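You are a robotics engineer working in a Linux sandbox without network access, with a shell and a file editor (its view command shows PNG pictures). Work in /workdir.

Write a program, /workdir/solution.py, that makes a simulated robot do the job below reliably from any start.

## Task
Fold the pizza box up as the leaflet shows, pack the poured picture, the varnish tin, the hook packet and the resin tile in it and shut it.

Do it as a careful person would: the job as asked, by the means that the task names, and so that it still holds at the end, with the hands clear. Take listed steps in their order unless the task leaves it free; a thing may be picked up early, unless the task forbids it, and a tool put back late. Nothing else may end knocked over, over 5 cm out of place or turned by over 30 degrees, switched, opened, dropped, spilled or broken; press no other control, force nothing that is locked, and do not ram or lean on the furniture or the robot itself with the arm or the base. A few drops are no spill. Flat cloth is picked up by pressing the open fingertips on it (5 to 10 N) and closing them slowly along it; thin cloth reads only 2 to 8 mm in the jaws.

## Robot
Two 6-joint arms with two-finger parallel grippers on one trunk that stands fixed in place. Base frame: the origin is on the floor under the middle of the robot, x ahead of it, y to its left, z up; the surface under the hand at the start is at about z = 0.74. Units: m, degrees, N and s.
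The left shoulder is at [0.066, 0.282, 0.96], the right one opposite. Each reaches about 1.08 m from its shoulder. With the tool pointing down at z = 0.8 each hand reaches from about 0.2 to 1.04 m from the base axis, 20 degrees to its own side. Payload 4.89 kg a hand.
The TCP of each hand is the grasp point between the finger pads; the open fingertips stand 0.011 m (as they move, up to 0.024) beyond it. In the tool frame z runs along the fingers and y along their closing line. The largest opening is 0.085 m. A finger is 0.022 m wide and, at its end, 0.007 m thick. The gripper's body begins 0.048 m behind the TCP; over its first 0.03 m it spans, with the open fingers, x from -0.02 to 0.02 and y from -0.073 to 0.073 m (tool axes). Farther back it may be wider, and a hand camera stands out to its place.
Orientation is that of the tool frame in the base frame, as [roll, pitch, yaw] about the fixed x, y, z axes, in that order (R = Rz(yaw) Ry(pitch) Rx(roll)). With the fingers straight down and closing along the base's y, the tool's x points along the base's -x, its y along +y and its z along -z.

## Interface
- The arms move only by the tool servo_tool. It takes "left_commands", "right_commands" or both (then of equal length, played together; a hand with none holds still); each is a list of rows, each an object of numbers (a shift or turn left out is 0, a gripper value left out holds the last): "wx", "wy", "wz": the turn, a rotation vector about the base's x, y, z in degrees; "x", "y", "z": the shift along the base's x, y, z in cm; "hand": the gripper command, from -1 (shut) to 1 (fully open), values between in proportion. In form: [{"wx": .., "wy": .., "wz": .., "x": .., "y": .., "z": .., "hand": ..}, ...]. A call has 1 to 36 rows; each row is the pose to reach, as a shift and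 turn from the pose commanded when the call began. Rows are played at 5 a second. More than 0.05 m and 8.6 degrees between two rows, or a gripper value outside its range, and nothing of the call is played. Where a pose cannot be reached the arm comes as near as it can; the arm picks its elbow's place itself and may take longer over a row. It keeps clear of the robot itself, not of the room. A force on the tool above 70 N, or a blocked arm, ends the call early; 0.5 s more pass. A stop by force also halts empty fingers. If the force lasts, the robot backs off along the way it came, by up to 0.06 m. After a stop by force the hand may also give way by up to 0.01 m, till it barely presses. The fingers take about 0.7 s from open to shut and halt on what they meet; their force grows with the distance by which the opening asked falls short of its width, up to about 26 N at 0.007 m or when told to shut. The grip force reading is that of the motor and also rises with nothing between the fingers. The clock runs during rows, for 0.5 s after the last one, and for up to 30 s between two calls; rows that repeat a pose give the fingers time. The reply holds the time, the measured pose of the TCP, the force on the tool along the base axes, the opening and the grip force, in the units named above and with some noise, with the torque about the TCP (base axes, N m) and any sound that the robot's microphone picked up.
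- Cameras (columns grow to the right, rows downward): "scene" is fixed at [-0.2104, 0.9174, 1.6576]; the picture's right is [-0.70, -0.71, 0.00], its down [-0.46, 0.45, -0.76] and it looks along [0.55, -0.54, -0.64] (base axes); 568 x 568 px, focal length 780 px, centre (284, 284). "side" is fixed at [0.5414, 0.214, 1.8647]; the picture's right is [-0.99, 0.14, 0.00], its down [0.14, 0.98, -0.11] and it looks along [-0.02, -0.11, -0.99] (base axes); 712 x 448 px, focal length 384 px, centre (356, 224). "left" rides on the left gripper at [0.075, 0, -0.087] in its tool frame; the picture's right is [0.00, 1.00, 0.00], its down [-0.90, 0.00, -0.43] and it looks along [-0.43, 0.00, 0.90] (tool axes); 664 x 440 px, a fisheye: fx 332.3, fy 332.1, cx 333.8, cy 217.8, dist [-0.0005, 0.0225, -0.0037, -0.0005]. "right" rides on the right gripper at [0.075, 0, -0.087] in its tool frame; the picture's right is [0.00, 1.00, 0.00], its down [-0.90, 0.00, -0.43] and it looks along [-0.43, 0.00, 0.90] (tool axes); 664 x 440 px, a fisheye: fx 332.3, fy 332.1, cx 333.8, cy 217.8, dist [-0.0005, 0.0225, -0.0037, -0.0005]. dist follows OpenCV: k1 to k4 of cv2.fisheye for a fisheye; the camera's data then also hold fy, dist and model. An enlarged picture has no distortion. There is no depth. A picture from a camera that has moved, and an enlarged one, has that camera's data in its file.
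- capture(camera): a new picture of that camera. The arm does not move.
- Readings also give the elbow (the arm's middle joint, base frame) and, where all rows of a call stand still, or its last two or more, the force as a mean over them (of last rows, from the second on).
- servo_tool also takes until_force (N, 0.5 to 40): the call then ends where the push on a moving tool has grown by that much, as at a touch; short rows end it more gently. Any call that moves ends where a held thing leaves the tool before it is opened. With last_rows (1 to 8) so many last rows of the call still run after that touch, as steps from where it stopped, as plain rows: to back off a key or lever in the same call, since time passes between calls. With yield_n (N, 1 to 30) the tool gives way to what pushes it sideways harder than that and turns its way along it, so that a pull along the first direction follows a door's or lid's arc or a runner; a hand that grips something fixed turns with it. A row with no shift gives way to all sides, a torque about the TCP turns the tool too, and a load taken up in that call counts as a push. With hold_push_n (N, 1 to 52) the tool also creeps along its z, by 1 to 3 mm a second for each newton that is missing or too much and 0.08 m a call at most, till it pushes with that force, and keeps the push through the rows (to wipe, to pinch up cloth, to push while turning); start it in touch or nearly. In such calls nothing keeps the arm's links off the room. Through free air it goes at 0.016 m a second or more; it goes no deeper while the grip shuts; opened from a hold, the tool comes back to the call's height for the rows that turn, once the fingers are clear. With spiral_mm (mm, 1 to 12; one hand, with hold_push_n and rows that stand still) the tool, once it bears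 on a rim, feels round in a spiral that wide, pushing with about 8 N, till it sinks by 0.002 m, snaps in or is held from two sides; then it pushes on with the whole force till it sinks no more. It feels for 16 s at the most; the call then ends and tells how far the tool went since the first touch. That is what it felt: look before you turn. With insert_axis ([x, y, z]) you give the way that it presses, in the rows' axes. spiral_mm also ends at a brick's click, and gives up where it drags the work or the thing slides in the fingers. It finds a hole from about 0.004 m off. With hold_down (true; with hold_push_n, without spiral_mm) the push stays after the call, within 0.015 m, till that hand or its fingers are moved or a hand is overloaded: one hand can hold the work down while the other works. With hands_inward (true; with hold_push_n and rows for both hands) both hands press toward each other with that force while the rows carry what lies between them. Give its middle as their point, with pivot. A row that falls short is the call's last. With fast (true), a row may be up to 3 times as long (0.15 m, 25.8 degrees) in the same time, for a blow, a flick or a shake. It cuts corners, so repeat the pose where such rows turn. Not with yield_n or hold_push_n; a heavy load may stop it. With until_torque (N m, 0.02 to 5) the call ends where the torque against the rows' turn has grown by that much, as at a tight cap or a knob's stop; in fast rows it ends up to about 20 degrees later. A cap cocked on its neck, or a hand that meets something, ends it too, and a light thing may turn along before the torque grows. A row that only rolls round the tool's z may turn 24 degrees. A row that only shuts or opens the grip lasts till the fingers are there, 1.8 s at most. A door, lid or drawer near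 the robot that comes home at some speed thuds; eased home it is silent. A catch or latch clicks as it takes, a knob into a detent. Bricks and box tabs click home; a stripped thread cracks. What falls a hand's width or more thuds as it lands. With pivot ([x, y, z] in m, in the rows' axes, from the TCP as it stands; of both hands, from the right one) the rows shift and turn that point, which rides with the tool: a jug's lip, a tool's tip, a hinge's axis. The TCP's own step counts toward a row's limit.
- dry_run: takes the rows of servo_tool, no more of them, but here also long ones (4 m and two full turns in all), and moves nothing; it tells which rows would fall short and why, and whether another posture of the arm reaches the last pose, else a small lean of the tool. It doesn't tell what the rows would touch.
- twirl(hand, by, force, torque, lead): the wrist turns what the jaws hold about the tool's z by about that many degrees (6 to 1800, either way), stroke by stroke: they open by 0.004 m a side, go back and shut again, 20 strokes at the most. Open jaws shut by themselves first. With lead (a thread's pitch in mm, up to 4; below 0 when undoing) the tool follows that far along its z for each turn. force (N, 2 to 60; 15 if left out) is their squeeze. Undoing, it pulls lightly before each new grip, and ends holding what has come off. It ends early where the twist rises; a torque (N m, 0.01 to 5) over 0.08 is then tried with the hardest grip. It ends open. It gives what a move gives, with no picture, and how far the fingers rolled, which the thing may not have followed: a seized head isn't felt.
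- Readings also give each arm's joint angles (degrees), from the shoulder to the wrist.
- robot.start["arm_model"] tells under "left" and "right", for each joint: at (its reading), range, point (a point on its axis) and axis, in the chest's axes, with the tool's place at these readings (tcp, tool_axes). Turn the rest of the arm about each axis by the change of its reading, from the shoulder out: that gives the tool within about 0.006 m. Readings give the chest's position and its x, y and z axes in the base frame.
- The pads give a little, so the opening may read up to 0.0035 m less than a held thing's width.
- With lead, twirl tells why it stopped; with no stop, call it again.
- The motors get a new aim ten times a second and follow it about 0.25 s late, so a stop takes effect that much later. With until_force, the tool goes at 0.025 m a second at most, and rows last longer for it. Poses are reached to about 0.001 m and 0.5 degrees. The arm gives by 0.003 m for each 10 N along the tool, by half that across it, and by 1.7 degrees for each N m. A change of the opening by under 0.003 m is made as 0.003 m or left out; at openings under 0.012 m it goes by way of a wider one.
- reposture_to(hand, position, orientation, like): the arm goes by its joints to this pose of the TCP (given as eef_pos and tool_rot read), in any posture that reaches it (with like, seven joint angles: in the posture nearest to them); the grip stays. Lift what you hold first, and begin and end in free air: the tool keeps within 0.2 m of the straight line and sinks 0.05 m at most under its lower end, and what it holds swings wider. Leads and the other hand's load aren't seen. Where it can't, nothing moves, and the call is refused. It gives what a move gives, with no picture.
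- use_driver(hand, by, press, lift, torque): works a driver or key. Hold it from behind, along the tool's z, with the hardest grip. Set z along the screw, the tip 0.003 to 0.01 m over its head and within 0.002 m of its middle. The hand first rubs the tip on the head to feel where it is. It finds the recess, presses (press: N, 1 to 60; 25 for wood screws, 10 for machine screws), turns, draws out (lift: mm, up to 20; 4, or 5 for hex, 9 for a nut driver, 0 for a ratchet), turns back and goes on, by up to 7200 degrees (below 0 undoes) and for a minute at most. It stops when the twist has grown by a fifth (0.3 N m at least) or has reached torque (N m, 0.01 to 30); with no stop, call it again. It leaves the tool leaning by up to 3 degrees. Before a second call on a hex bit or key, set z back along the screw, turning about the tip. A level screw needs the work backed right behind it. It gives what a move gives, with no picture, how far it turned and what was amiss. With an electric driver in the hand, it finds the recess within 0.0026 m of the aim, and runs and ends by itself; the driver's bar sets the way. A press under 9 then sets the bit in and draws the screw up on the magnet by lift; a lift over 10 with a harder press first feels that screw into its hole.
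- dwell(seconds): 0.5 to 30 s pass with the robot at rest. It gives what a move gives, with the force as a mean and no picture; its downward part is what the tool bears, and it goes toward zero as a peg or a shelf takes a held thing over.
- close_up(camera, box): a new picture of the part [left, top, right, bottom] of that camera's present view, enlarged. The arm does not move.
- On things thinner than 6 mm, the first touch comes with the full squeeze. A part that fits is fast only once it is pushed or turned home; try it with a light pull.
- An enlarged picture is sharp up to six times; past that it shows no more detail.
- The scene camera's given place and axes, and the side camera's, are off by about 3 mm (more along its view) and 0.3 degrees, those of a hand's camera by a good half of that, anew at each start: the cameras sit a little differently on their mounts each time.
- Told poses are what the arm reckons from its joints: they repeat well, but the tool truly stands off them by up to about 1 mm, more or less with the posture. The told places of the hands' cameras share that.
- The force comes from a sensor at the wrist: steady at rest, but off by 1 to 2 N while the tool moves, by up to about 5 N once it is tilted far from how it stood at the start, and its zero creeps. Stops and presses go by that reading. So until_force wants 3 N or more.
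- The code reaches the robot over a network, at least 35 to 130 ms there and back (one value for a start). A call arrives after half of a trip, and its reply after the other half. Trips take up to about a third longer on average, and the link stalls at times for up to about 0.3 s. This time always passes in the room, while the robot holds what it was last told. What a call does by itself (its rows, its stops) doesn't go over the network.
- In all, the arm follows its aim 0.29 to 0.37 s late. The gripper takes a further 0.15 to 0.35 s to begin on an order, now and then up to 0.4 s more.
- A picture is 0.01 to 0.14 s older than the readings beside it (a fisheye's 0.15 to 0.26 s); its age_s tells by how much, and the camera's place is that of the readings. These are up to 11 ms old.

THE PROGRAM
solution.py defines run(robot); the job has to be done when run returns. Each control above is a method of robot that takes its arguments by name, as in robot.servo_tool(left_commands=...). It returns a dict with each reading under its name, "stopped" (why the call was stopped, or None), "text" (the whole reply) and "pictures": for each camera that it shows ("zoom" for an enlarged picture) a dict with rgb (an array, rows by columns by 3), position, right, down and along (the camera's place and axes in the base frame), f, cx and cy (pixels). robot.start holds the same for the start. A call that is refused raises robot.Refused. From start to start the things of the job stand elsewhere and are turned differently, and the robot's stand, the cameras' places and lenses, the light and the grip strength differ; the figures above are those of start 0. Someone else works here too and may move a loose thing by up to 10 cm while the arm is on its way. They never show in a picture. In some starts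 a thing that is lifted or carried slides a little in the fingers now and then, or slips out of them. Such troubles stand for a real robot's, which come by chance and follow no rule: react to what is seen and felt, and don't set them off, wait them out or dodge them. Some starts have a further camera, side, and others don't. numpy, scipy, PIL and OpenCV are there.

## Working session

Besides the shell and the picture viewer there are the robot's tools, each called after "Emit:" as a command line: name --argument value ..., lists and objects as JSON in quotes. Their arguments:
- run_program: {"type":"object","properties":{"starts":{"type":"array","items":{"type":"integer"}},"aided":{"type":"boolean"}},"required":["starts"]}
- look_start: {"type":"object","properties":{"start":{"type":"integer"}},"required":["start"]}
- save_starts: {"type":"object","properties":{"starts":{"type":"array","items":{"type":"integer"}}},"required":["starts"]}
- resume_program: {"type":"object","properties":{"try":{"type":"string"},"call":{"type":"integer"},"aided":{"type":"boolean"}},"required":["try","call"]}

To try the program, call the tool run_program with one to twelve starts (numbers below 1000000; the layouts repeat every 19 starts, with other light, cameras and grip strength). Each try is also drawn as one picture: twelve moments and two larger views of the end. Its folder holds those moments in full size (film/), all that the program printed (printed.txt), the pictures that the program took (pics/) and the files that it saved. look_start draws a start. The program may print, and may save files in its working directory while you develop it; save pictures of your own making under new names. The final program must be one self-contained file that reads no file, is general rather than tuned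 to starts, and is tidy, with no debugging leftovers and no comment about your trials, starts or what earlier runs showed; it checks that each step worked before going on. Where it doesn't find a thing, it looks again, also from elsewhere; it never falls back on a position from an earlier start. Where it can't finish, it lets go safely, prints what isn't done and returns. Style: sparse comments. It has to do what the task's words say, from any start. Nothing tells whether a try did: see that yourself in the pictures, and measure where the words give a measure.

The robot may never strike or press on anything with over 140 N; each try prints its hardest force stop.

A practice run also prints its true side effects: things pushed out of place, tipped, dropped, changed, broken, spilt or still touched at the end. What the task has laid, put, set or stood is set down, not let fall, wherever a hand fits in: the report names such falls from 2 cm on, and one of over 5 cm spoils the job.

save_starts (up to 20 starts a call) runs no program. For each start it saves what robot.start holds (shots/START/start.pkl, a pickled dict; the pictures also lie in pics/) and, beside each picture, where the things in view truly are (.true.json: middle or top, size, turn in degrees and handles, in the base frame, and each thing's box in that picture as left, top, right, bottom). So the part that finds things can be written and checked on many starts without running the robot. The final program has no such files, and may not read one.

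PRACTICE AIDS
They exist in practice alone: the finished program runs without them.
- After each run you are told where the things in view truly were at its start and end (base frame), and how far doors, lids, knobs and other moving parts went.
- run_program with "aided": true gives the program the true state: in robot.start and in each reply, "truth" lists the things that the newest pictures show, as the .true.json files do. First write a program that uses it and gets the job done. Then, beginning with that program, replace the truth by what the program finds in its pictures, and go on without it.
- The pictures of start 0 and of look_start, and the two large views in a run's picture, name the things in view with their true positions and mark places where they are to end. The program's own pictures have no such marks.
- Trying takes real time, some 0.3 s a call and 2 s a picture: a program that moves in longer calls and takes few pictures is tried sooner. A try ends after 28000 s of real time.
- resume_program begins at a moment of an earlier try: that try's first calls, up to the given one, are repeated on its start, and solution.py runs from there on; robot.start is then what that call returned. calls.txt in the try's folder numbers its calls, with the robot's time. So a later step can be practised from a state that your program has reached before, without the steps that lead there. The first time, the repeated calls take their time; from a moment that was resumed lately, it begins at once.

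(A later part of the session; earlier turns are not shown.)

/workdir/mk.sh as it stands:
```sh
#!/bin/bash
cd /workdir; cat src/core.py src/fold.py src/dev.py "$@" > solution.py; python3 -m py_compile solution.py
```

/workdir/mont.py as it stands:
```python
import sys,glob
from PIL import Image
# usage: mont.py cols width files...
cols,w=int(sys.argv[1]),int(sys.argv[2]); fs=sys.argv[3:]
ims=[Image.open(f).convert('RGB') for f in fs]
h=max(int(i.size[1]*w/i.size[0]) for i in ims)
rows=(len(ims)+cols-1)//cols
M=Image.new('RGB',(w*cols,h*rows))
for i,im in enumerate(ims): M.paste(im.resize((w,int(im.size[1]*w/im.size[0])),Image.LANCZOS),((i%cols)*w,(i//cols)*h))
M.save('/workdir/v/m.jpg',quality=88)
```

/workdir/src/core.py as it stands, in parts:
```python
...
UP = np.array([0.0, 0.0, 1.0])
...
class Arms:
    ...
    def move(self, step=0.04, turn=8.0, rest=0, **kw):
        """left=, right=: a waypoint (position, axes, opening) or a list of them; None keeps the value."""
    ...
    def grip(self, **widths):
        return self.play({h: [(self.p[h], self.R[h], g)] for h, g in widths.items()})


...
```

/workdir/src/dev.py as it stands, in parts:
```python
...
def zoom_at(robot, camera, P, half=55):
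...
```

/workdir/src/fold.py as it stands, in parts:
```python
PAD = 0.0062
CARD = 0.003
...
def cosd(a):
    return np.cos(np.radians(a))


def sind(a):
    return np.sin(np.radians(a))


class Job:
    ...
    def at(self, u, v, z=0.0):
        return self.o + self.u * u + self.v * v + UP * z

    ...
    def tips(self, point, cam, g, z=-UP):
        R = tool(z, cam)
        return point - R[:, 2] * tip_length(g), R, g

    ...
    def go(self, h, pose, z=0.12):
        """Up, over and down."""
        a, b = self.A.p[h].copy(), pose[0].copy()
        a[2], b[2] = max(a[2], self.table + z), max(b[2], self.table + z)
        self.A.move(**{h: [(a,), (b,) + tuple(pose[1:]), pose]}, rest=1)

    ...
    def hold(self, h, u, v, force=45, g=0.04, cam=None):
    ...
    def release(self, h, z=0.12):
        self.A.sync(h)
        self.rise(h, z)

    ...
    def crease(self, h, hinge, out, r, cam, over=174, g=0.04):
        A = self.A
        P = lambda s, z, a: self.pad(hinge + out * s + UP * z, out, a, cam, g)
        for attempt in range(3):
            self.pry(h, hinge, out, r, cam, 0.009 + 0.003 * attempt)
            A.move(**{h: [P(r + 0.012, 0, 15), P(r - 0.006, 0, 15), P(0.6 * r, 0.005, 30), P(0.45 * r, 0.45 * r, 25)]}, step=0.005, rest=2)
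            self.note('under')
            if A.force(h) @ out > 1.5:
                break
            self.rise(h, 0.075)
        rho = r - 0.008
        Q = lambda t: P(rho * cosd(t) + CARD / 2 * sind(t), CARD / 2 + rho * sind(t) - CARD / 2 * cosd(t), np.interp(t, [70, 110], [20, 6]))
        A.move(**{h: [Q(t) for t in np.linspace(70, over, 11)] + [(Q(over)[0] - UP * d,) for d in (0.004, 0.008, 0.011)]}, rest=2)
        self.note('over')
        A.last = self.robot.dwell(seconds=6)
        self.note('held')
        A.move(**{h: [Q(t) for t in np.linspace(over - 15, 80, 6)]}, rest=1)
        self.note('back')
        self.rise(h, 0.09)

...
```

Emit:
resume_program --try "025_start16" --call 162 --aided true

```text
start 16: the program ran to its end; ended at 531 s after 28 calls; force stops 0; side effects: none; picture: runs/030_start16/film.png
truly, at the start (base frame, m): pizza box middle [0.676, 0.068, 0.741], turned 178.0 degrees; poured picture middle [0.747, 0.437, 0.748], turned -102.0 degrees; pizza box inside top [0.676, 0.067, 0.743], turned 178.0 degrees; varnish tin middle [0.609, 0.4, 0.749], turned -152.0 degrees; hook packet middle [0.86, -0.256, 0.749], turned 78.0 degrees; resin tile middle [0.539, -0.411, 0.748], turned -135.0 degrees; pizza box lid middle [0.667, -0.168, 0.741], turned to 0.0 degrees (shut 90.0, open 0.0); pizza box lid flap middle [0.663, -0.279, 0.741], turned to 0.0 degrees (shut 90.0, open 0.0); pizza box right lid wing middle [0.562, -0.167, 0.741], turned to 0.0 degrees (shut 90.0, open 0.0); pizza box inner wall middle [0.682, 0.243, 0.741], turned to 0.0 degrees (shut 90.0, open 0.0); pizza box left lid wing middle [0.773, -0.175, 0.741], turned to 0.0 degrees (shut 90.0, open 0.0); pizza box right front ear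 middle [0.565, 0.195, 0.741], turned to -0.0 degrees (shut 90.0, open 0.0); pizza box wall top middle [0.681, 0.216, 0.741], turned to -0.0 degrees (shut 90.0, open 0.0); pizza box back wall middle [0.672, -0.052, 0.741], turned to -0.0 degrees (shut 90.0, open 0.0); pizza box front wall middle [0.68, 0.189, 0.741], turned to -0.0 degrees (shut 90.0, open 0.0); pizza box right back ear middle [0.556, -0.048, 0.741], turned to 0.0 degrees (shut 90.0, open 0.0)
truly, at the end (base frame, m): pizza box middle [0.684, 0.072, 0.741], turned 179.0 degrees; poured picture middle [0.747, 0.437, 0.748], turned -102.0 degrees; pizza box inside top [0.684, 0.07, 0.743], turned 179.0 degrees; hook packet middle [0.86, -0.256, 0.749], turned 78.0 degrees; resin tile middle [0.539, -0.411, 0.748], turned -135.0 degrees; pizza box wall top middle [0.686, 0.166, 0.789], turned to 93.1 degrees (shut 90.0, open 0.0); pizza box front wall middle [0.686, 0.169, 0.766], turned to 89.4 degrees (shut 90.0, open 0.0); pizza box inner wall middle [0.686, 0.162, 0.766], turned to 86.1 degrees (shut 90.0, open 0.0); pizza box lid flap middle [0.685, 0.132, 0.909], turned to -9.0 degrees (shut 90.0, open 0.0); pizza box left side middle [0.776, 0.07, 0.766], turned to 89.5 degrees (shut 90.0, open 0.0); pizza box right side middle [0.593, 0.074, 0.766], turned to 90.7 degrees (shut 90.0, open 0.0); pizza box left lid wing middle [0.767, 0.055, 0.829], turned to 101.9 degrees (shut 90.0, open 0.0); pizza box lid middle [0.684, 0.044, 0.842], turned to 62.3 degrees (shut 90.0, open 0.0); pizza box right lid wing middle [0.601, 0.059, 0.829], turned to 102.0 degrees (shut 90.0, open 0.0); pizza box back wall middle [0.682, -0.028, 0.765], turned to 82.2 degrees (shut 90.0, open 0.0); pizza box left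 back ear middle [0.747, -0.023, 0.766], turned to 89.0 degrees (shut 90.0, open 0.0)
truly, parts that move: pizza box lid turns from 90 (shut) to 0 (open) degrees: 0 at the start, -2.2 to 94.2 on the way, 62.3 at the end; pizza box lid flap turns from 90 (shut) to 0 (open) degrees: 0 at the start, -59.8 to 83.7 on the way, -9 at the end; pizza box right lid wing turns from 90 (shut) to 0 (open) degrees: 0 at the start, 0 to 102.2 on the way, 102 at the end; pizza box inner wall turns from 90 (shut) to 0 (open) degrees: 0 at the start, 0 to 91.4 on the way, 86.1 at the end; pizza box left lid wing turns from 90 (shut) to 0 (open) degrees: 0 at the start, 0 to 102.2 on the way, 101.9 at the end; pizza box right front ear turns from 90 (shut) to 0 (open) degrees: -0 at the start, -0 to -0 on the way, -0 at the end; pizza box wall top turns from 90 (shut) to 0 (open) degrees: -0 at the start, -0 to 93.1 on the way, 93.1 at the end; pizza box back wall turns from 90 (shut) to 0 (open) degrees: -0 at the start, -0 to 90.5 on the way, 82.2 at the end
[0.682 0.068 0.74 ] [-0.0348995  -0.99939083  0.        ]
```

```bash
cd /workdir && ./L | cut -c1-240 | tail -18
```

```text
484.0 lid up l [0.1 -104.8 69.8] f[-3.0 -0.5 17.9] w0 | r [-0.0 122.6 222.3] f[0.1 -1.1 -0.5] w0 bw=81 fw=89 llw=102 ls=89 lid=11 lf=84 rlw=102 rs=91 box[1 -0 2] y178 t0 
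485.5 25 l [0.2 -104.7 69.7] f[-2.5 -0.0 17.9] w0 | r [0.4 50.2 214.1] f[0.0 0.1 0.0] w0 bw=90 fw=89 llw=102 ls=89 lid=24 lf=84 rlw=102 rs=91 box[1 -0 2] y178 t0 
487.8 45 l [0.5 -104.6 69.6] f[-2.6 -0.6 17.8] w0 | r [0.2 -0.4 185.6] f[0.5 1.4 0.7] w0 bw=90 fw=89 llw=102 ls=89 lid=44 lf=84 rlw=102 rs=91 box[1 -1 2] y178 t0 
489.9 62 l [0.5 -104.6 69.6] f[-2.1 -0.3 17.7] w0 | r [0.2 -33.4 149.7] f[0.4 0.6 1.4] w0 bw=90 fw=89 llw=102 ls=89 lid=61 lf=84 rlw=102 rs=91 box[1 -1 2] y178 t0 
491.6 70 l [0.5 -104.6 69.6] f[-2.0 -0.4 17.9] w0 | r [0.4 -44.4 130.4] f[0.3 0.5 1.7] w0 bw=90 fw=89 llw=102 ls=89 lid=69 lf=84 rlw=102 rs=91 box[1 -1 2] y178 t0 
492.9 73 l [0.5 -105.0 69.2] f[-0.9 -2.3 15.9] w0 | r [0.5 -46.2 129.9] f[-1.5 9.0 15.0] w0 bw=90 fw=89 llw=102 ls=89 lid=69 lf=84 rlw=102 rs=91 box[1 -1 2] y178 t0 
494.2 76 l [0.6 -105.5 69.0] f[1.2 -3.7 14.1] w0 | r [0.4 -47.7 129.8] f[-7.5 17.8 31.4] w0 bw=90 fw=89 llw=102 ls=89 lid=70 lf=84 rlw=102 rs=91 box[1 -1 2] y178 t0 
495.5 79 l [0.7 -106.0 68.6] f[2.6 -5.7 12.2] w0 | r [0.8 -47.4 129.1] f[-11.9 24.6 45.1] w0 bw=90 fw=89 llw=102 ls=89 lid=70 lf=82 rlw=102 rs=91 box[1 -1 2] y178 t0 
496.8 81 l [0.7 -106.8 68.5] f[3.5 -6.9 11.1] w0 | r [0.8 -47.6 128.6] f[-13.1 29.3 54.6] w0 bw=90 fw=89 llw=102 ls=89 lid=70 lf=82 rlw=102 rs=91 box[2 -1 2] y178 t0 
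498.9 F off l [-0.1 -224.4 82.3] f[0.3 -1.2 0.3] w0 | r [0.5 -54.4 100.2] f[0.3 0.2 1.4] w0 bw=89 fw=89 llw=102 ls=90 lid=82 lf=47 rlw=102 rs=91 box[2 -2 1] y179 t0 
501.1 84 l [-0.0 -224.2 82.4] f[0.3 -0.8 0.4] w0 | r [-0.1 -55.5 92.4] f[0.5 0.5 1.7] w0 bw=90 fw=89 llw=102 ls=90 lid=84 lf=47 rlw=102 rs=91 box[2 -2 1] y179 t0 
502.4 87 l [-0.0 -224.2 82.4] f[0.3 -0.9 0.4] w0 | r [0.1 -56.5 84.4] f[-0.2 0.8 3.2] w0 bw=90 fw=89 llw=102 ls=90 lid=86 lf=42 rlw=102 rs=91 box[2 -2 1] y179 t0 
503.7 90 l [-0.1 -224.2 82.5] f[0.2 -0.9 0.2] w0 | r [0.0 -56.9 78.6] f[-0.7 0.9 8.2] w0 bw=90 fw=89 llw=102 ls=90 lid=88 lf=14 rlw=102 rs=91 box[2 -2 1] y179 t0 
505.0 93 l [-0.3 -224.1 82.7] f[0.3 -1.0 0.4] w0 | r [-0.2 -56.3 73.6] f[-2.9 3.2 15.7] w0 bw=90 fw=89 llw=102 ls=90 lid=90 lf=-44 rlw=102 rs=91 box[2 -2 1] y179 t0 
513.5 pressed l [-0.1 -224.1 82.5] f[0.2 -1.0 0.3] w0 | r [0.4 -55.7 70.0] f[-0.4 2.9 9.0] w0 bw=88 fw=89 llw=102 ls=90 lid=94 lf=-60 rlw=102 rs=91 box[3 -3 1] y179 t0 
515.2 up10 l [-0.0 -224.2 82.4] f[0.3 -1.1 0.3] w0 | r [-0.4 -56.5 76.6] f[-0.0 -0.1 0.9] w0 bw=87 fw=89 llw=102 ls=90 lid=92 lf=-9 rlw=102 rs=91 box[2 -4 1] y179 t0 
519.3 released l [-0.0 -224.2 82.4] f[0.5 -1.2 0.3] w0 | r [-0.4 -56.8 216.7] f[-0.4 -0.1 0.6] w0 bw=82 fw=89 llw=102 ls=90 lid=62 lf=-9 rlw=102 rs=91 box[2 -4 1] y179 t0 
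527.9 later l [-0.0 -224.2 82.4] f[0.2 -1.2 0.3] w0 | r [-0.4 -56.8 216.7] f[-0.0 -0.1 0.8] w0 bw=82 fw=89 llw=102 ls=90 lid=62 lf=-9 rlw=102 rs=91 box[2 -4 1] y179 t0 
```

```bash
cd /workdir
cat > src/e11.py <<'E'

HIDE=('lfe','rfe','iw','wt','fw','ls','rs')
def lift(self, rest=60):
    A, h = self.A, self.L
    def P(t, g):
        d = self.v * cosd(t) + UP * sind(t)
        lean = t + rest - 90
        z = self.v * sind(lean) - UP * cosd(lean)
        return self.tips(self.at(0, 0.0965, 0.0015) + d * 0.2312 - z * 0.02, -self.u, g, z)
    a = P(0, 0.04)
    self.go(h, (a[0] - a[1][:, 2] * 0.04,) + a[1:], z=0.09)
    A.move(**{h: a}, step=0.02, rest=1)
    A.grip(**{h: 0.0})
    self.note('flap gripped')
    A.move(**{h: [P(t, 0) for t in np.linspace(0, 65, 10)]}, rest=12)
    self.note('lid 65')
    A.move(**{h: [P(t, 0) for t in np.linspace(60, 22, 5)]}, rest=2)
    A.grip(**{h: 0.04})
    A.move(**{h: (A.p[h] - A.R[h][:, 2] * 0.05,)})
    self.note('lid free')

def behind(self, phi, r, lean, g):
    """The forward finger on the outside of the lid; phi counts from lying flat, r from the lid's crease."""
    wall = min(phi, 90)
    d, n = np.array([-cosd(phi), sind(phi)]), np.array([-sind(phi), -cosd(phi)])
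    e, z = np.array([cosd(lean), sind(lean)]), np.array([sind(lean), -cosd(lean)])
    c = min([g / 2 * e, (g / 2 + PAD) * e, (g / 2 + 0.0135) * e - 0.006 * z], key=lambda c: c @ n)
    s, up = np.array([-0.0481 * cosd(wall), 0.0015 + 0.0481 * sind(wall)]) + d * r + n * CARD / 2 - c
    return self.tips(self.at(0, 0.0965 - s, up), -self.u, g, -self.v * z[0] + UP * z[1])

def front(self, v, z, lean):
    """The shut fingers, leaning outward, with their inner corner at (v, z)."""
    p, R, g = self.tips(self.at(0, v, z), -self.v, 0.0, self.v * sind(lean) - UP * cosd(lean))
    return p + R[:, 0] * 0.011, R, g

def stand(self):
    A, h = self.A, self.L
    B = lambda *a: behind(self, *a)
    self.go(h, self.tips(self.at(0, 0.37, 0.02), -self.u, 0, -self.v * sind(60) - UP * cosd(60)), z=0.2)
    A.move(**{h: [B(phi, 0.165, 60, 0) for phi in np.linspace(10, 92, 10)]}, rest=15)
    self.note('upright')
    A.move(**{h: [B(phi, 0.165, 60, 0) for phi in np.linspace(85, 15, 7)]}, rest=3)
    self.note('stood')

def shut(self):
    A, F, L = self.A, self.F, self.L
    B = lambda *a: behind(self, *a)
    self.go(F, front(self, -0.078, 0.08, 50))
    A.move(**{F: front(self, -0.080, 0.062, 50)}, step=0.003, rest=2)
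    self.note('brace')
    A.move(**{L: [B(phi, 0.165, np.interp(phi, [60, 130], [60, 45]), 0) for phi in np.linspace(25, 135, 12)]}, rest=1)
    self.note('135')
    A.move(**{L: [B(140, 0.12, 40, 0.04), B(145, 0.085, 38, 0.085), B(150, 0.08, 34, 0.085)]}, step=0.015, rest=1)
    self.note('150')
    A.move(**{F: [(A.p[F] + UP * 0.008,), front(self, -0.125, 0.078, 50), front(self, -0.125, 0.075, 25)]}, step=0.02)
    self.note('F off')
    def both(phi):
        r = 0.08
        for _ in range(4):
            lean = np.degrees(np.arcsin((0.0511 + r * sind(phi) - 0.036) / 0.085))
            r = (0.085 * cosd(lean) - 0.002) / -cosd(phi)
        return B(phi, r, lean, 0.085)
    A.move(**{L: [both(160), both(165)]}, step=0.01, rest=2)
    self.note('165')
    for v in (-0.1, -0.09, -0.081):
        A.move(**{F: front(self, v, 0.074, 25)}, step=0.005, rest=2)
        self.note(f'push {v}')
    for phi, z in ((168, 0.066), (171.5, 0.059)):
        A.move(**{F: front(self, -0.082, z, 25), L: both(phi)}, step=0.003, rest=2)
        self.note(f'down {phi}')
    A.move(**{F: [front(self, -0.1, 0.065, 25), front(self, -0.1, 0.1, 25), front(self, -0.06, 0.1, 10)]}, step=0.015, rest=1)
    self.note('F away')
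    for z in (0.06, 0.052, 0.049):
        A.move(**{F: front(self, -0.06, z, 10)}, step=0.005, rest=2)
        self.note(f'home {z}')
    A.move(**{L: (A.p[L] + UP * 0.1 + self.v * 0.03,)}, step=0.01)
    A.last = self.robot.dwell(seconds=6)
    self.note('pressed')
    A.move(**{F: (A.p[F] + UP * 0.15,)}, step=0.01, rest=3)
    self.note('released')
    for _ in range(2):
        A.last = self.robot.dwell(seconds=15)
        self.note('later')

def run(robot):
    J = Job(robot); A=J.A
    J.locate(True)
    F,L=J.F,J.L
    J.crease(L,J.at(-0.05,0.3277),J.v,0.038,-J.u,over=104); J.locate()
    J.release(F)
    J.hold(F,0,-0.03,30); J.locate()
    lift(J); J.locate()
    stand(J); J.release(F); J.locate()
    shut(J)
    J.go(J.F,J.tips(J.at(0,-0.25,0.3),-J.v,0.04))
    zoom_at(robot,'scene',J.at(0,0,0.02),90)
E
python3 - <<'E'
s=open('/workdir/src/fold.py').read()
s=s.replace("[(Q(over)[0] - UP * d,) for d in (0.004, 0.008, 0.011)]","[(Q(over)[0] - UP * d,) for d in (0.004, 0.008, 0.011) if over > 170]")
s=s.replace("for t in np.linspace(over - 15, 80, 6)]","for t in np.linspace(over - 15, over * 0.46, 6)]")
open('/workdir/src/fold.py','w').write(s)
E
./mk.sh src/e11.py
```

```text
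(no output)
```

Emit:
resume_program --try "025_start16" --call 142 --aided true

```text
start 16: the program ran to its end; ended at 565 s after 50 calls; force stops 0; side effects: none; picture: runs/031_start16/film.png
truly, at the start (base frame, m): pizza box middle [0.676, 0.068, 0.741], turned 178.0 degrees; poured picture middle [0.747, 0.437, 0.748], turned -102.0 degrees; pizza box inside top [0.676, 0.067, 0.743], turned 178.0 degrees; varnish tin middle [0.609, 0.4, 0.749], turned -152.0 degrees; hook packet middle [0.86, -0.256, 0.749], turned 78.0 degrees; resin tile middle [0.539, -0.411, 0.748], turned -135.0 degrees; pizza box lid middle [0.667, -0.168, 0.741], turned to 0.0 degrees (shut 90.0, open 0.0); pizza box lid flap middle [0.663, -0.279, 0.741], turned to 0.0 degrees (shut 90.0, open 0.0); pizza box right lid wing middle [0.562, -0.167, 0.741], turned to 0.0 degrees (shut 90.0, open 0.0); pizza box inner wall middle [0.682, 0.243, 0.741], turned to 0.0 degrees (shut 90.0, open 0.0); pizza box left lid wing middle [0.773, -0.175, 0.741], turned to 0.0 degrees (shut 90.0, open 0.0); pizza box right front ear middle [0.565, 0.195, 0.741], turned to -0.0 degrees (shut 90.0, open 0.0); pizza box wall top middle [0.681, 0.216, 0.741], turned to -0.0 degrees (shut 90.0, open 0.0); pizza box back wall middle [0.672, -0.052, 0.741], turned to -0.0 degrees (shut 90.0, open 0.0); pizza box front wall middle [0.68, 0.189, 0.741], turned to -0.0 degrees (shut 90.0, open 0.0); pizza box right back ear middle [0.556, -0.048, 0.741], turned to 0.0 degrees (shut 90.0, open 0.0)
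truly, at the end (base frame, m): pizza box middle [0.683, 0.068, 0.741], turned 178.0 degrees; poured picture middle [0.747, 0.437, 0.748], turned -102.0 degrees; pizza box inside top [0.683, 0.067, 0.743], turned 178.0 degrees; varnish tin middle [0.609, 0.4, 0.749], turned -152.0 degrees; hook packet middle [0.86, -0.256, 0.749], turned 78.0 degrees; resin tile middle [0.539, -0.411, 0.748], turned -135.0 degrees; pizza box back wall middle [0.679, -0.029, 0.766], turned to 87.5 degrees (shut 90.0, open 0.0); pizza box lid middle [0.683, 0.061, 0.787], turned to 94.3 degrees (shut 90.0, open 0.0); pizza box left back ear middle [0.744, -0.028, 0.766], turned to 89.4 degrees (shut 90.0, open 0.0); pizza box right back ear middle [0.615, -0.023, 0.765], turned to 89.5 degrees (shut 90.0, open 0.0); pizza box left lid wing middle [0.766, 0.061, 0.768], turned to 101.4 degrees (shut 90.0, open 0.0); pizza box right lid wing middle [0.6, 0.067, 0.768], turned to 101.7 degrees (shut 90.0, open 0.0); pizza box left side middle [0.775, 0.065, 0.766], turned to 89.5 degrees (shut 90.0, open 0.0); pizza box right side middle [0.592, 0.072, 0.766], turned to 90.7 degrees (shut 90.0, open 0.0); pizza box wall top middle [0.687, 0.162, 0.79], turned to 87.7 degrees (shut 90.0, open 0.0); pizza box lid flap middle [0.686, 0.153, 0.764], turned to 85.4 degrees (shut 90.0, open 0.0)
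truly, parts that move: pizza box lid turns from 90 (shut) to 0 (open) degrees: 0 at the start, -0.8 to 94.3 on the way, 94.3 at the end; pizza box lid flap turns from 90 (shut) to 0 (open) degrees: 0 at the start, 0 to 99.5 on the way, 85.4 at the end; pizza box right lid wing turns from 90 (shut) to 0 (open) degrees: 0 at the start, 0 to 172 on the way, 101.7 at the end; pizza box inner wall turns from 90 (shut) to 0 (open) degrees: 0 at the start, 0 to 102 on the way, 91.4 at the end; pizza box left lid wing turns from 90 (shut) to 0 (open) degrees: 0 at the start, 0 to 172 on the way, 101.4 at the end; pizza box right front ear turns from 90 (shut) to 0 (open) degrees: -0 at the start, -0 to -0 on the way, -0 at the end; pizza box wall top turns from 90 (shut) to 0 (open) degrees: -0 at the start, -0 to 87.7 on the way, 87.7 at the end; pizza box back wall turns from 90 (shut) to 0 (open) degrees: -0 at the start, -0.1 to 90.5 on the way, 87.5 at the end
```

```bash
cd /workdir && ./L | cut -c1-220; python3 mont.py 1 700 runs/031_start16/pics/*zoom.png
```

```text
/workdir/runs/031_start16
426.6 pried l [40.8 175.2 23.5] f[-6.6 -6.2 49.0] w47 | r [-50.2 337.9 45.4] f[-3.8 17.6 7.8] w45 lbe=83 llw=102 lf=34 rbe=86 rlw=102 box[1 -0 2] y178 t0 
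431.0 under l [40.8 175.2 23.5] f[-7.1 -6.1 49.2] w47 | r [-49.5 337.7 45.8] f[-1.1 3.8 -0.5] w42 lbe=83 llw=102 lf=49 rbe=86 rlw=102 box[1 -0 2] y178 t0 
434.2 over l [40.8 175.2 23.5] f[-6.8 -6.0 49.0] w47 | r [-50.2 306.2 56.3] f[-1.4 3.7 0.4] w41 lbe=83 llw=102 lf=97 rbe=86 rlw=102 box[1 -0 2] y178 t0 
440.8 held l [40.9 175.2 23.5] f[-6.7 -5.8 49.0] w47 | r [-50.1 306.1 56.3] f[-1.7 3.4 0.1] w41 lbe=83 llw=102 lf=98 rbe=86 rlw=102 box[1 -0 2] y178 t0 
442.9 back l [40.9 175.2 23.5] f[-6.8 -5.8 49.1] w47 | r [-49.5 337.5 50.6] f[-0.0 -1.3 0.4] w40 lbe=83 llw=102 lf=56 rbe=86 rlw=102 box[1 -0 2] y178 t0 
453.9 hold l [-0.4 -30.3 24.8] f[-3.1 -1.7 31.4] w42 | r [-49.2 338.3 89.9] f[-0.5 -0.5 -0.5] w40 lbe=83 lf=56 rbe=86 rlw=102 box[-0 -1 1] y178 t0 
458.4 flap gripped l [-0.5 -29.3 24.8] f[-3.1 -1.5 31.2] w42 | r [1.0 349.3 38.9] f[2.1 -3.1 0.0] w3 llw=102 lf=60 rbe=86 rlw=102 box[0 0 1] y178 t0 
463.5 lid 65 l [-0.5 -28.8 24.8] f[-2.8 -0.6 31.0] w42 | r [0.2 168.9 246.8] f[0.0 0.3 0.3] w3 bw=58 llw=102 lid=9 lf=57 rbe=88 box[0 1 1] y178 t0 
468.8 lid free l [0.4 -28.8 24.9] f[-2.2 -1.4 30.3] w42 | r [0.7 325.1 181.5] f[0.5 -0.3 0.0] w40 bw=20 lbe=83 lid=-1 lf=56 rbe=86 box[0 1 1] y178 t0 
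478.2 upright l [0.5 -29.8 24.9] f[-2.1 -0.9 30.4] w42 | r [0.6 116.7 221.4] f[0.3 -2.3 -1.0] w0 bw=83 llw=102 lid=10 lf=56 rlw=102 box[0 0 1] y178 t0 
482.1 stood l [0.6 -29.8 24.9] f[-1.8 -1.3 30.6] w42 | r [0.9 325.8 52.6] f[-0.2 -2.9 -0.9] w0 bw=32 lbe=84 lf=56 rbe=86 box[0 0 1] y178 t0 
489.6 brace l [0.4 -105.3 74.7] f[-4.0 1.6 16.8] w0 | r [1.1 325.8 52.4] f[0.3 -3.1 -1.2] w0 bw=32 llw=102 lf=56 rlw=102 box[0 0 2] y178 t0 
493.7 135 l [0.7 -106.5 74.6] f[-3.4 -2.1 16.6] w0 | r [1.3 2.9 180.2] f[0.2 -0.4 0.1] w0 bw=90 llw=102 lid=43 lf=56 rlw=102 box[-0 -1 4] y178 t2 
496.6 150 l [0.7 -105.2 74.5] f[0.4 0.9 14.1] w0 | r [1.1 69.1 76.6] f[0.7 -1.1 1.5] w85 bw=90 lbe=90 llw=102 lid=58 lf=56 rbe=90 rlw=102 box[0 0 1] y178 t0 
498.9 F off l [-0.1 -145.5 92.8] f[-0.2 -1.0 -0.1] w0 | r [1.1 69.2 76.4] f[0.2 -0.9 1.3] w85 bw=90 lbe=90 llw=102 lid=59 lf=56 rbe=90 rlw=102 box[1 -1 1] y178 t0 
500.6 165 l [0.0 -145.6 92.8] f[-0.2 -1.2 -0.1] w0 | r [1.2 64.6 63.7] f[0.1 0.5 1.0] w85 bw=90 lbe=90 llw=102 lid=73 lf=56 rbe=90 rlw=102 box[1 -2 1] y178 t0 
502.9 push -0.1 l [0.2 -120.3 91.6] f[0.7 -3.4 0.5] w0 | r [1.4 64.6 65.9] f[-0.9 0.7 5.0] w86 bw=87 lbe=89 llw=102 lid=74 lf=72 rbe=89 rlw=102 box[1 -2 1] y178 t0 
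504.4 push -0.09 l [-0.3 -110.5 90.5] f[1.7 -4.4 0.5] w0 | r [1.5 64.7 67.1] f[-2.4 1.7 7.8] w86 bw=85 lbe=89 llw=102 lid=75 lf=85 rbe=89 rlw=102 box[1 -2 1] y178 t0 
505.9 push -0.081 l [-0.1 -101.7 90.1] f[1.5 -4.3 0.3] w0 | r [1.5 64.8 68.0] f[-2.4 2.3 9.3] w86 bw=85 lbe=89 llw=102 lid=74 lf=98 rbe=89 rlw=102 box[1 -2 1] y178 t0 
507.6 down 168 l [-0.4 -103.1 82.4] f[1.1 -3.7 0.7] w0 | r [1.4 63.5 66.4] f[-1.6 2.3 10.8] w86 bw=86 lbe=89 llw=102 lid=77 lf=98 rbe=89 rlw=102 box[1 -2 1] y178 t0 
509.3 down 171.5 l [0.4 -102.4 76.0] f[-0.1 -3.5 0.5] w0 | r [1.8 62.3 61.6] f[-0.4 1.5 3.8] w86 bw=86 lbe=89 llw=102 lid=82 lf=100 rbe=89 rlw=102 box[1 -1 1] y178 t0 
512.0 F away l [0.1 -74.8 122.1] f[-0.0 -1.0 -0.6] w0 | r [1.8 62.5 61.2] f[-0.1 1.5 3.3] w86 bw=86 lbe=89 llw=102 lid=82 lf=90 rbe=89 rlw=102 box[1 -1 1] y178 t0 
514.7 home 0.06 l [0.0 -74.3 82.3] f[-0.1 -0.2 0.3] w0 | r [1.4 61.8 59.5] f[0.0 0.0 0.5] w85 bw=87 lbe=89 llw=101 lid=91 lf=88 rbe=89 rlw=102 box[1 -0 1] y178 t0 
516.2 home 0.052 l [-0.0 -74.8 74.7] f[0.4 -0.5 1.2] w0 | r [1.4 61.8 59.5] f[0.3 -0.1 0.6] w85 bw=88 lbe=90 llw=101 lid=93 lf=86 rbe=90 rlw=102 box[1 -0 1] y178 t0 
517.6 home 0.049 l [0.2 -74.8 71.1] f[0.3 -0.2 0.8] w0 | r [1.4 61.8 59.5] f[0.7 -0.3 0.7] w85 bw=88 lbe=90 llw=101 lid=94 lf=86 rbe=90 rlw=102 box[1 -0 1] y178 t0 
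527.1 pressed l [0.2 -74.8 70.9] f[0.2 -0.5 0.4] w0 | r [1.0 91.2 159.3] f[0.3 -0.6 -0.1] w85 bw=88 llw=101 lid=94 lf=85 rlw=102 box[1 -0 1] y178 t0 
531.4 released l [-0.1 -74.8 221.2] f[-0.1 -0.6 -0.9] w0 | r [1.0 91.1 159.3] f[0.3 -0.9 -0.3] w85 bw=88 lbe=89 llw=101 lid=94 rbe=90 rlw=102 box[1 -0 1] y178 t0 
546.9 later l [-0.2 -74.7 221.1] f[-0.0 -0.5 -0.8] w0 | r [1.0 91.1 159.3] f[0.5 -1.2 -0.4] w85 bw=88 lbe=89 llw=101 lid=94 rbe=90 rlw=102 box[1 -0 1] y178 t0 
562.5 later l [-0.2 -74.8 221.1] f[-0.1 -0.5 -0.8] w0 | r [1.0 91.1 159.3] f[0.4 -1.1 -0.1] w85 bw=88 lbe=89 llw=101 lid=94 rbe=90 rlw=102 box[1 -0 1] y178 t0 
```

View /workdir/v/m.jpg

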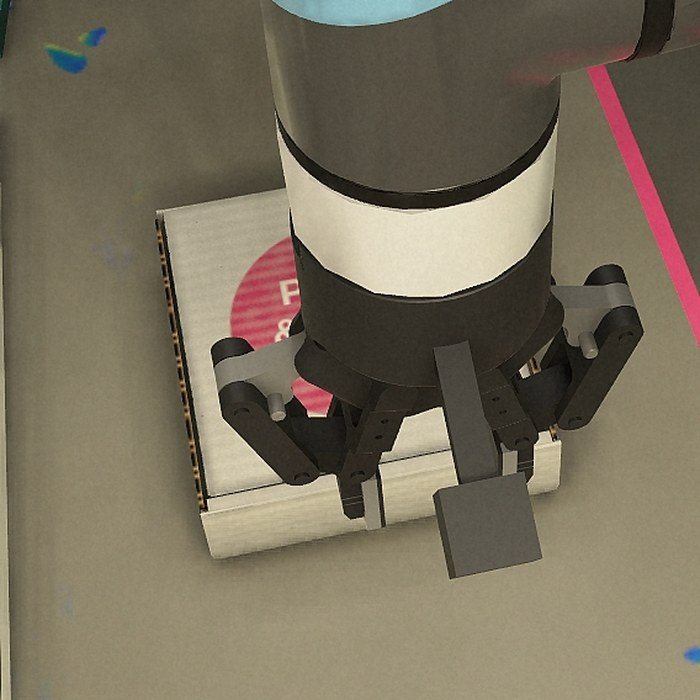

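```bash
cd /workdir
cat top.py | head -60; cat geo.py | head -60; cat util.py; ls shots/0 shots/0/pics v | head -80
```

```text
from util import *
import pickle
X,Y=np.meshgrid(np.arange(1.35,0.3,-0.004),np.arange(0.75,-0.75,-0.004),indexing='ij')
P=np.stack([X,Y,0*X+0.742],-1)
tiles=[]
for s in range(19):
    d=pickle.load(open(f'shots/{s}/start.pkl','rb'))['pictures']
    M=np.zeros(P.shape,np.uint8)
    for c in ('scene','side'):
        im,ok=sample(d[c],P); M[ok]=im[ok]
    for x in (0.4,0.6,0.8,1.0):
        cv2.line(M,(0,int((1.35-x)/0.004)),(375,int((1.35-x)/0.004)),(0,255,255),1)
    cv2.line(M,(187,0),(187,262),(0,255,255),1)
    cv2.putText(M,str(s),(5,25),0,0.9,(255,0,0),2)
    tiles.append(M)
tiles.append(tiles[0]*0)
Image.fromarray(np.vstack([np.hstack(tiles[i*4:i*4+4]) for i in range(5)])).save('v/m.jpg',quality=88)
import json,glob,numpy as np
from collections import defaultdict
D=defaultdict(lambda:defaultdict(list))
for s in range(19):
    T={}
    for f in glob.glob(f'shots/{s}/pics/*.true.json'):
        for t in json.load(open(f))['things']: T[t['name']]=t
    b=T['pizza box']; 
    # refine yaw from lid flap centre
    c=np.array(b['centre']); 
    v=np.array(T['pizza box lid flap']['centre'])-c
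    a=np.arctan2(v[1],v[0])-np.pi/2
    R=np.array([[np.cos(a),-np.sin(a),0],[np.sin(a),np.cos(a),0],[0,0,1]])
    for n,t in T.items():
        if 'pivot' in t:
            D[n]['c'].append(R.T@(np.array(t['centre'])-c))
            D[n]['p'].append(R.T@(np.array(t['pivot'])-c))
            D[n]['a'].append(R.T@(np.array(t['axis'])))
            D[n]['so'].append(t['shut_open']); D[n]['now'].append([t['now']])
            if 'handles' in t: D[n]['h'].append(R.T@(np.array(t['handles'][0])-c))
np.set_printoptions(precision=4,suppress=True)
for n,d in sorted(D.items()):
    print(n,len(d['c']),{k:np.mean(v,0) for k,v in d.items()})
import json,glob,numpy as np,cv2,sys,os
sys.path.insert(0,'/workdir/src')
from core import *
from PIL import Image
def loadcam(p):
    c=json.load(open(p[:-4]+'.json'))
    c={k:(np.array(v) if k in('position','right','down','along') else v) for k,v in c.items()}
    c['rgb']=np.array(Image.open(p).convert('RGB'))
    return c
def sample(cam,P):
    u=project(cam,P).astype(np.float32)
    h,w=cam['rgb'].shape[:2]
    ok=(u[...,0]>=0)&(u[...,0]<=w-1)&(u[...,1]>=0)&(u[...,1]<=h-1)
    return cv2.remap(cam['rgb'],u[...,0]-0.5,u[...,1]-0.5,cv2.INTER_LINEAR),ok
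shots/0:
pics
start.pkl

shots/0/pics:
000_left.json
000_left.png
000_left.true.json
000_right.json
000_right.png
000_right.true.json
000_scene.json
000_scene.png
000_scene.true.json
000_side.json
000_side.png
000_side.true.json

v:
blank.png
leaf.jpg
left_0.jpg
left_1.jpg
m.jpg
right_0.jpg
right_1.jpg
scene_0.jpg
scene_1.jpg
side_0.jpg
side_1.jpg
```

```bash
cd /workdir && python3 top.py; python3 - <<'E'
import json,glob,numpy as np,pickle
for s in range(19):
    T={}
    for f in glob.glob(f'/workdir/shots/{s}/pics/*.true.json'):
        for t in json.load(open(f))['things']: T[t['name']]=t
    d=pickle.load(open(f'/workdir/shots/{s}/start.pkl','rb'))
    b=T['pizza box']
    print(s,np.round(b['centre'][:2],2),b['yaw'],'|',*[f"{n[:1]}{np.round(T[n]['centre'][:2],2)}" for n in('poured picture','varnish tin','hook packet','resin tile') if n in T],'|',np.round(d['left_eef_pos'],2),np.round(d['right_eef_pos'],2),np.round(d['pictures']['scene']['position'],1),'side' in d['pictures'], b.get('size'))
print([ (n,t.get('size')) for n,t in T.items() if 'pivot' not in t])
E
```

```text
0 [0.54 0.17] 173.0 | p[0.56 0.48] v[0.67 0.45] h[ 0.69 -0.2 ] r[ 0.46 -0.27] | [0.53 0.31 0.99] [ 0.55 -0.13  1.06] [-0.2  0.9  1.7] True [0.183, 0.193, 0.003]
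1 [0.57 0.04] -168.0 | p[0.69 0.34] v[0.55 0.34] h[ 0.45 -0.36] r[ 0.71 -0.35] | [0.6  0.34 1.04] [ 0.58 -0.28  1.07] [ 0.8 -0.6  1.5] True [0.183, 0.193, 0.003]
2 [0.75 0.13] -180.0 | p[0.71 0.5 ] v[0.68 0.39] h[ 0.78 -0.32] r[ 0.95 -0.25] | [0.63 0.42 1.03] [ 0.66 -0.23  1.03] [1.1 0.7 1.5] True [0.183, 0.193, 0.003]
3 [ 0.62 -0.05] -21.0 | p[0.55 0.37] v[0.49 0.2 ] h[ 0.47 -0.24] r[ 0.86 -0.47] | [0.55 0.22 1.06] [ 0.69 -0.37  1.  ] [0.1 1.7 2.2] True [0.183, 0.193, 0.003]
4 [ 0.67 -0.01] 17.0 | p[0.81 0.38] v[0.63 0.42] h[ 0.84 -0.38] r[ 0.53 -0.44] | [0.52 0.21 1.07] [ 0.67 -0.28  1.  ] [ 0.1 -0.7  1.4] True [0.183, 0.193, 0.003]
5 [0.58 0.11] 174.0 | p[0.69 0.36] v[0.59 0.46] h[ 0.55 -0.47] r[ 0.6  -0.38] | [0.69 0.33 1.06] [ 0.52 -0.22  1.07] [ 1.1 -0.9  1.8] True [0.183, 0.193, 0.003]
6 [ 0.71 -0.02] 160.0 | p[0.68 0.35] v[0.56 0.15] h[ 0.61 -0.46] r[ 0.74 -0.4 ] | [0.66 0.25 1.06] [ 0.6  -0.36  1.02] [0.9 0.7 1.5] True [0.183, 0.193, 0.003]
7 [0.68 0.01] 170.0 | p[0.86 0.38] v[0.79 0.25] h[ 0.84 -0.41] r[ 0.56 -0.49] | [0.68 0.18 1.  ] [ 0.59 -0.34  1.03] [ 0.8 -0.6  1.7] True [0.183, 0.193, 0.003]
8 [0.78 0.09] -172.0 | p[0.7  0.45] v[0.6  0.34] h[ 0.87 -0.36] r[ 0.67 -0.45] | [0.54 0.26 1.02] [ 0.54 -0.17  1.  ] [ 0.6 -0.8  1.6] True [0.183, 0.193, 0.003]
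9 [ 0.56 -0.01] 176.0 | p[0.77 0.34] v[0.49 0.25] h[ 0.84 -0.32] r[ 0.51 -0.44] | [0.52 0.2  1.04] [ 0.55 -0.23  0.99] [ 0.8 -0.7  1.6] True [0.183, 0.193, 0.003]
10 [ 0.73 -0.04] -169.0 | p[0.89 0.25] v[0.68 0.26] h[ 0.92 -0.48] r[ 0.73 -0.48] | [0.66 0.21 1.04] [ 0.53 -0.35  1.01] [ 0.4 -0.8  1.4] True [0.183, 0.193, 0.003]
11 [0.68 0.06] -160.0 | p[0.71 0.42] v[0.46 0.16] h[ 0.57 -0.32] r[ 0.56 -0.44] | [0.63 0.33 0.99] [ 0.67 -0.27  1.06] [0.2 0.5 1.7] True [0.183, 0.193, 0.003]
12 [0.64 0.02] 149.0 | p[0.69 0.41] v[0.56 0.24] h[ 0.9  -0.41] r[ 0.89 -0.31] | [0.52 0.2  1.08] [ 0.66 -0.34  1.02] [0.3 0.8 1.5] True [0.183, 0.193, 0.003]
13 [0.81 0.14] 178.0 | p[0.97 0.38] v[0.61 0.03] h[ 0.6  -0.32] r[ 0.83 -0.43] | [0.53 0.19 1.07] [ 0.64 -0.31  0.99] [0.8 0.7 1.6] True [0.183, 0.193, 0.003]
14 [0.68 0.04] 170.0 | p[0.62 0.52] v[0.85 0.46] h[ 0.52 -0.36] r[ 0.86 -0.21] | [0.61 0.34 1.01] [ 0.52 -0.2   1.06] [ 0.6 -0.7  1.4] True [0.183, 0.193, 0.003]
15 [0.59 0.16] 154.0 | p[0.78 0.41] v[0.53 0.5 ] h[ 0.66 -0.28] r[ 0.86 -0.24] | [0.62 0.42 0.99] [ 0.54 -0.14  1.07] [0.1 0.5 1.7] True [0.183, 0.193, 0.003]
16 [0.68 0.07] 178.0 | p[0.75 0.44] v[0.61 0.4 ] h[ 0.86 -0.26] r[ 0.54 -0.41] | [0.59 0.34 1.03] [ 0.64 -0.21  1.04] [0.8 0.6 1.6] True [0.183, 0.193, 0.003]
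17 [0.6  0.04] 179.0 | p[0.7  0.36] v[0.56 0.36] h[ 0.68 -0.45] r[ 0.82 -0.36] | [0.53 0.18 1.06] [ 0.61 -0.31  1.04] [1.  0.9 1.7] True [0.183, 0.193, 0.003]
18 [0.66 0.11] 164.0 | p[0.7  0.41] v[0.5  0.53] h[ 0.74 -0.31] r[ 0.66 -0.39] | [0.56 0.34 1.07] [ 0.65 -0.13  0.99] [1.  1.  1.8] True [0.183, 0.193, 0.003]
[('pizza box', [0.183, 0.193, 0.003]), ('poured picture', [0.05, 0.14, 0.017]), ('pizza box inside', [0.156, 0.156]), ('varnish tin', [0.046, 0.046, 0.018]), ('hook packet', [0.06, 0.04, 0.018]), ('resin tile', [0.042, 0.042, 0.016])]
```

View /workdir/v/m.jpg

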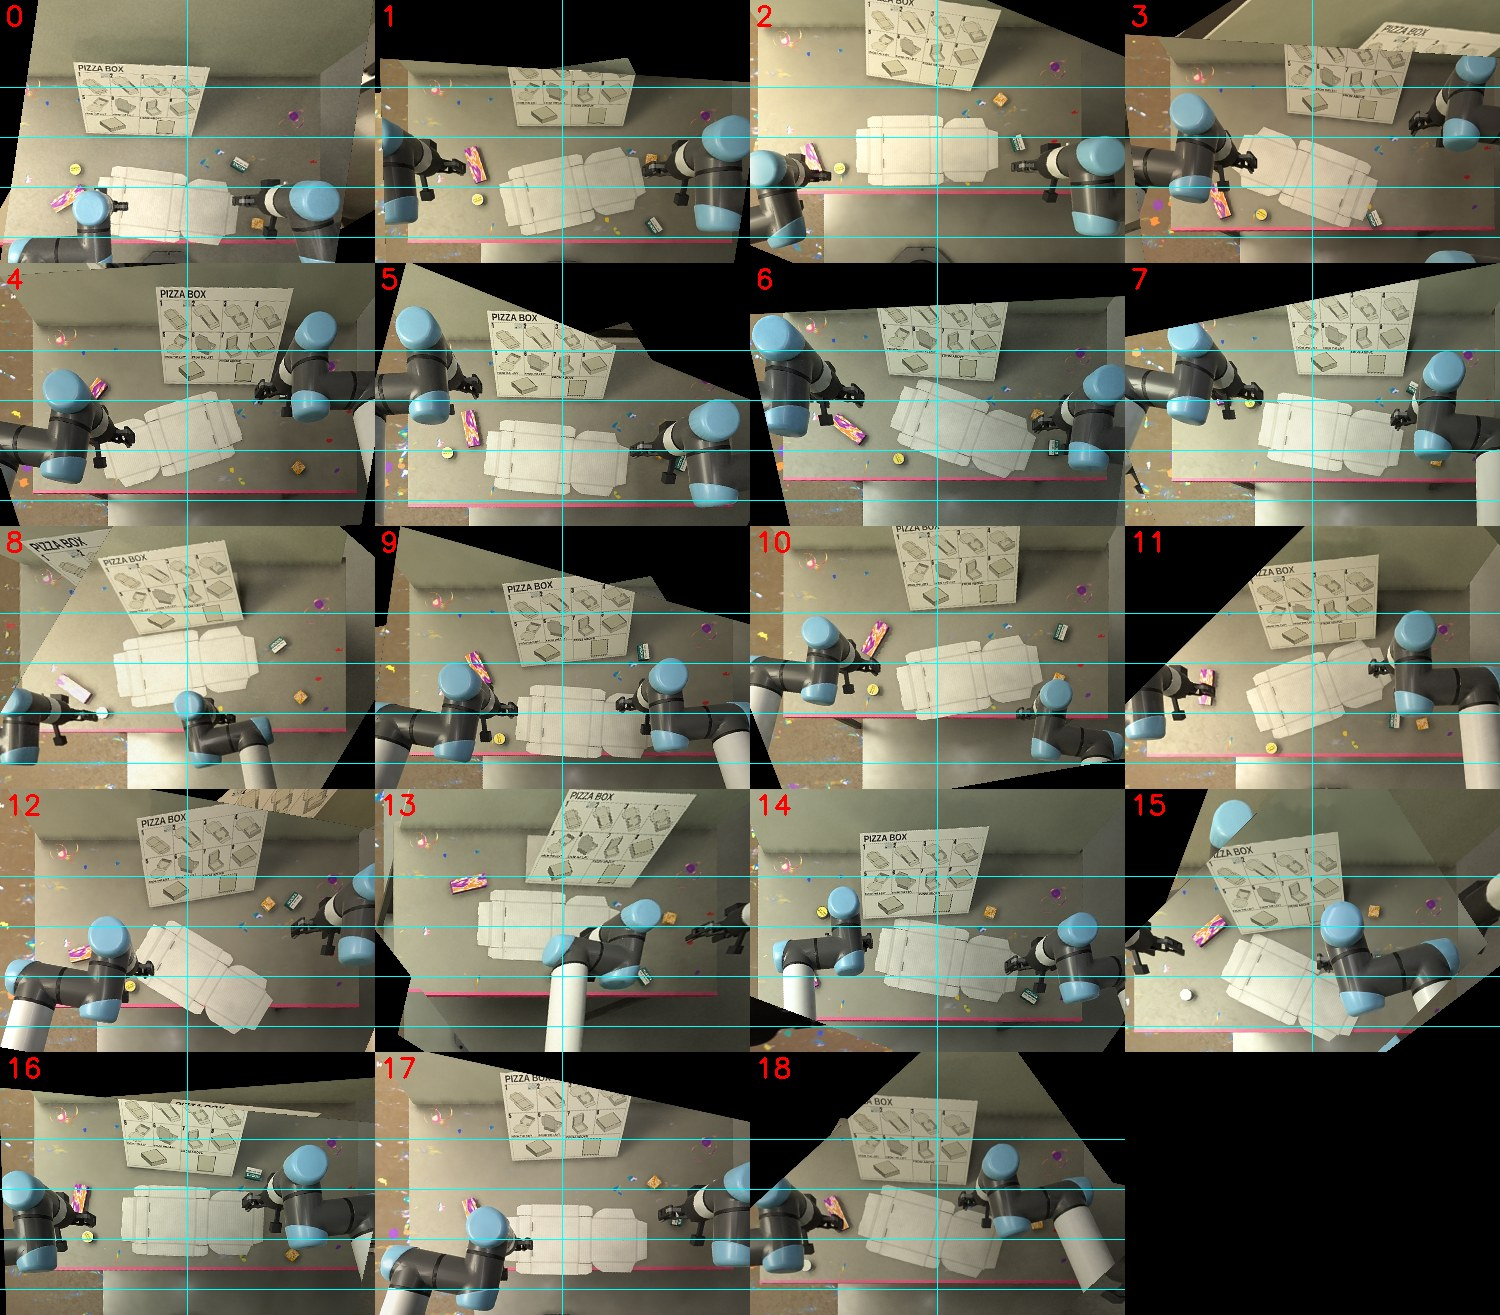

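```bash
cd /workdir
python3 mont.py 2 664 shots/15/pics/000_left.png shots/18/pics/000_right.png shots/8/pics/000_left.png shots/11/pics/000_right.png shots/6/pics/000_right.png shots/14/pics/000_left.png
```

```text
(no output)
```

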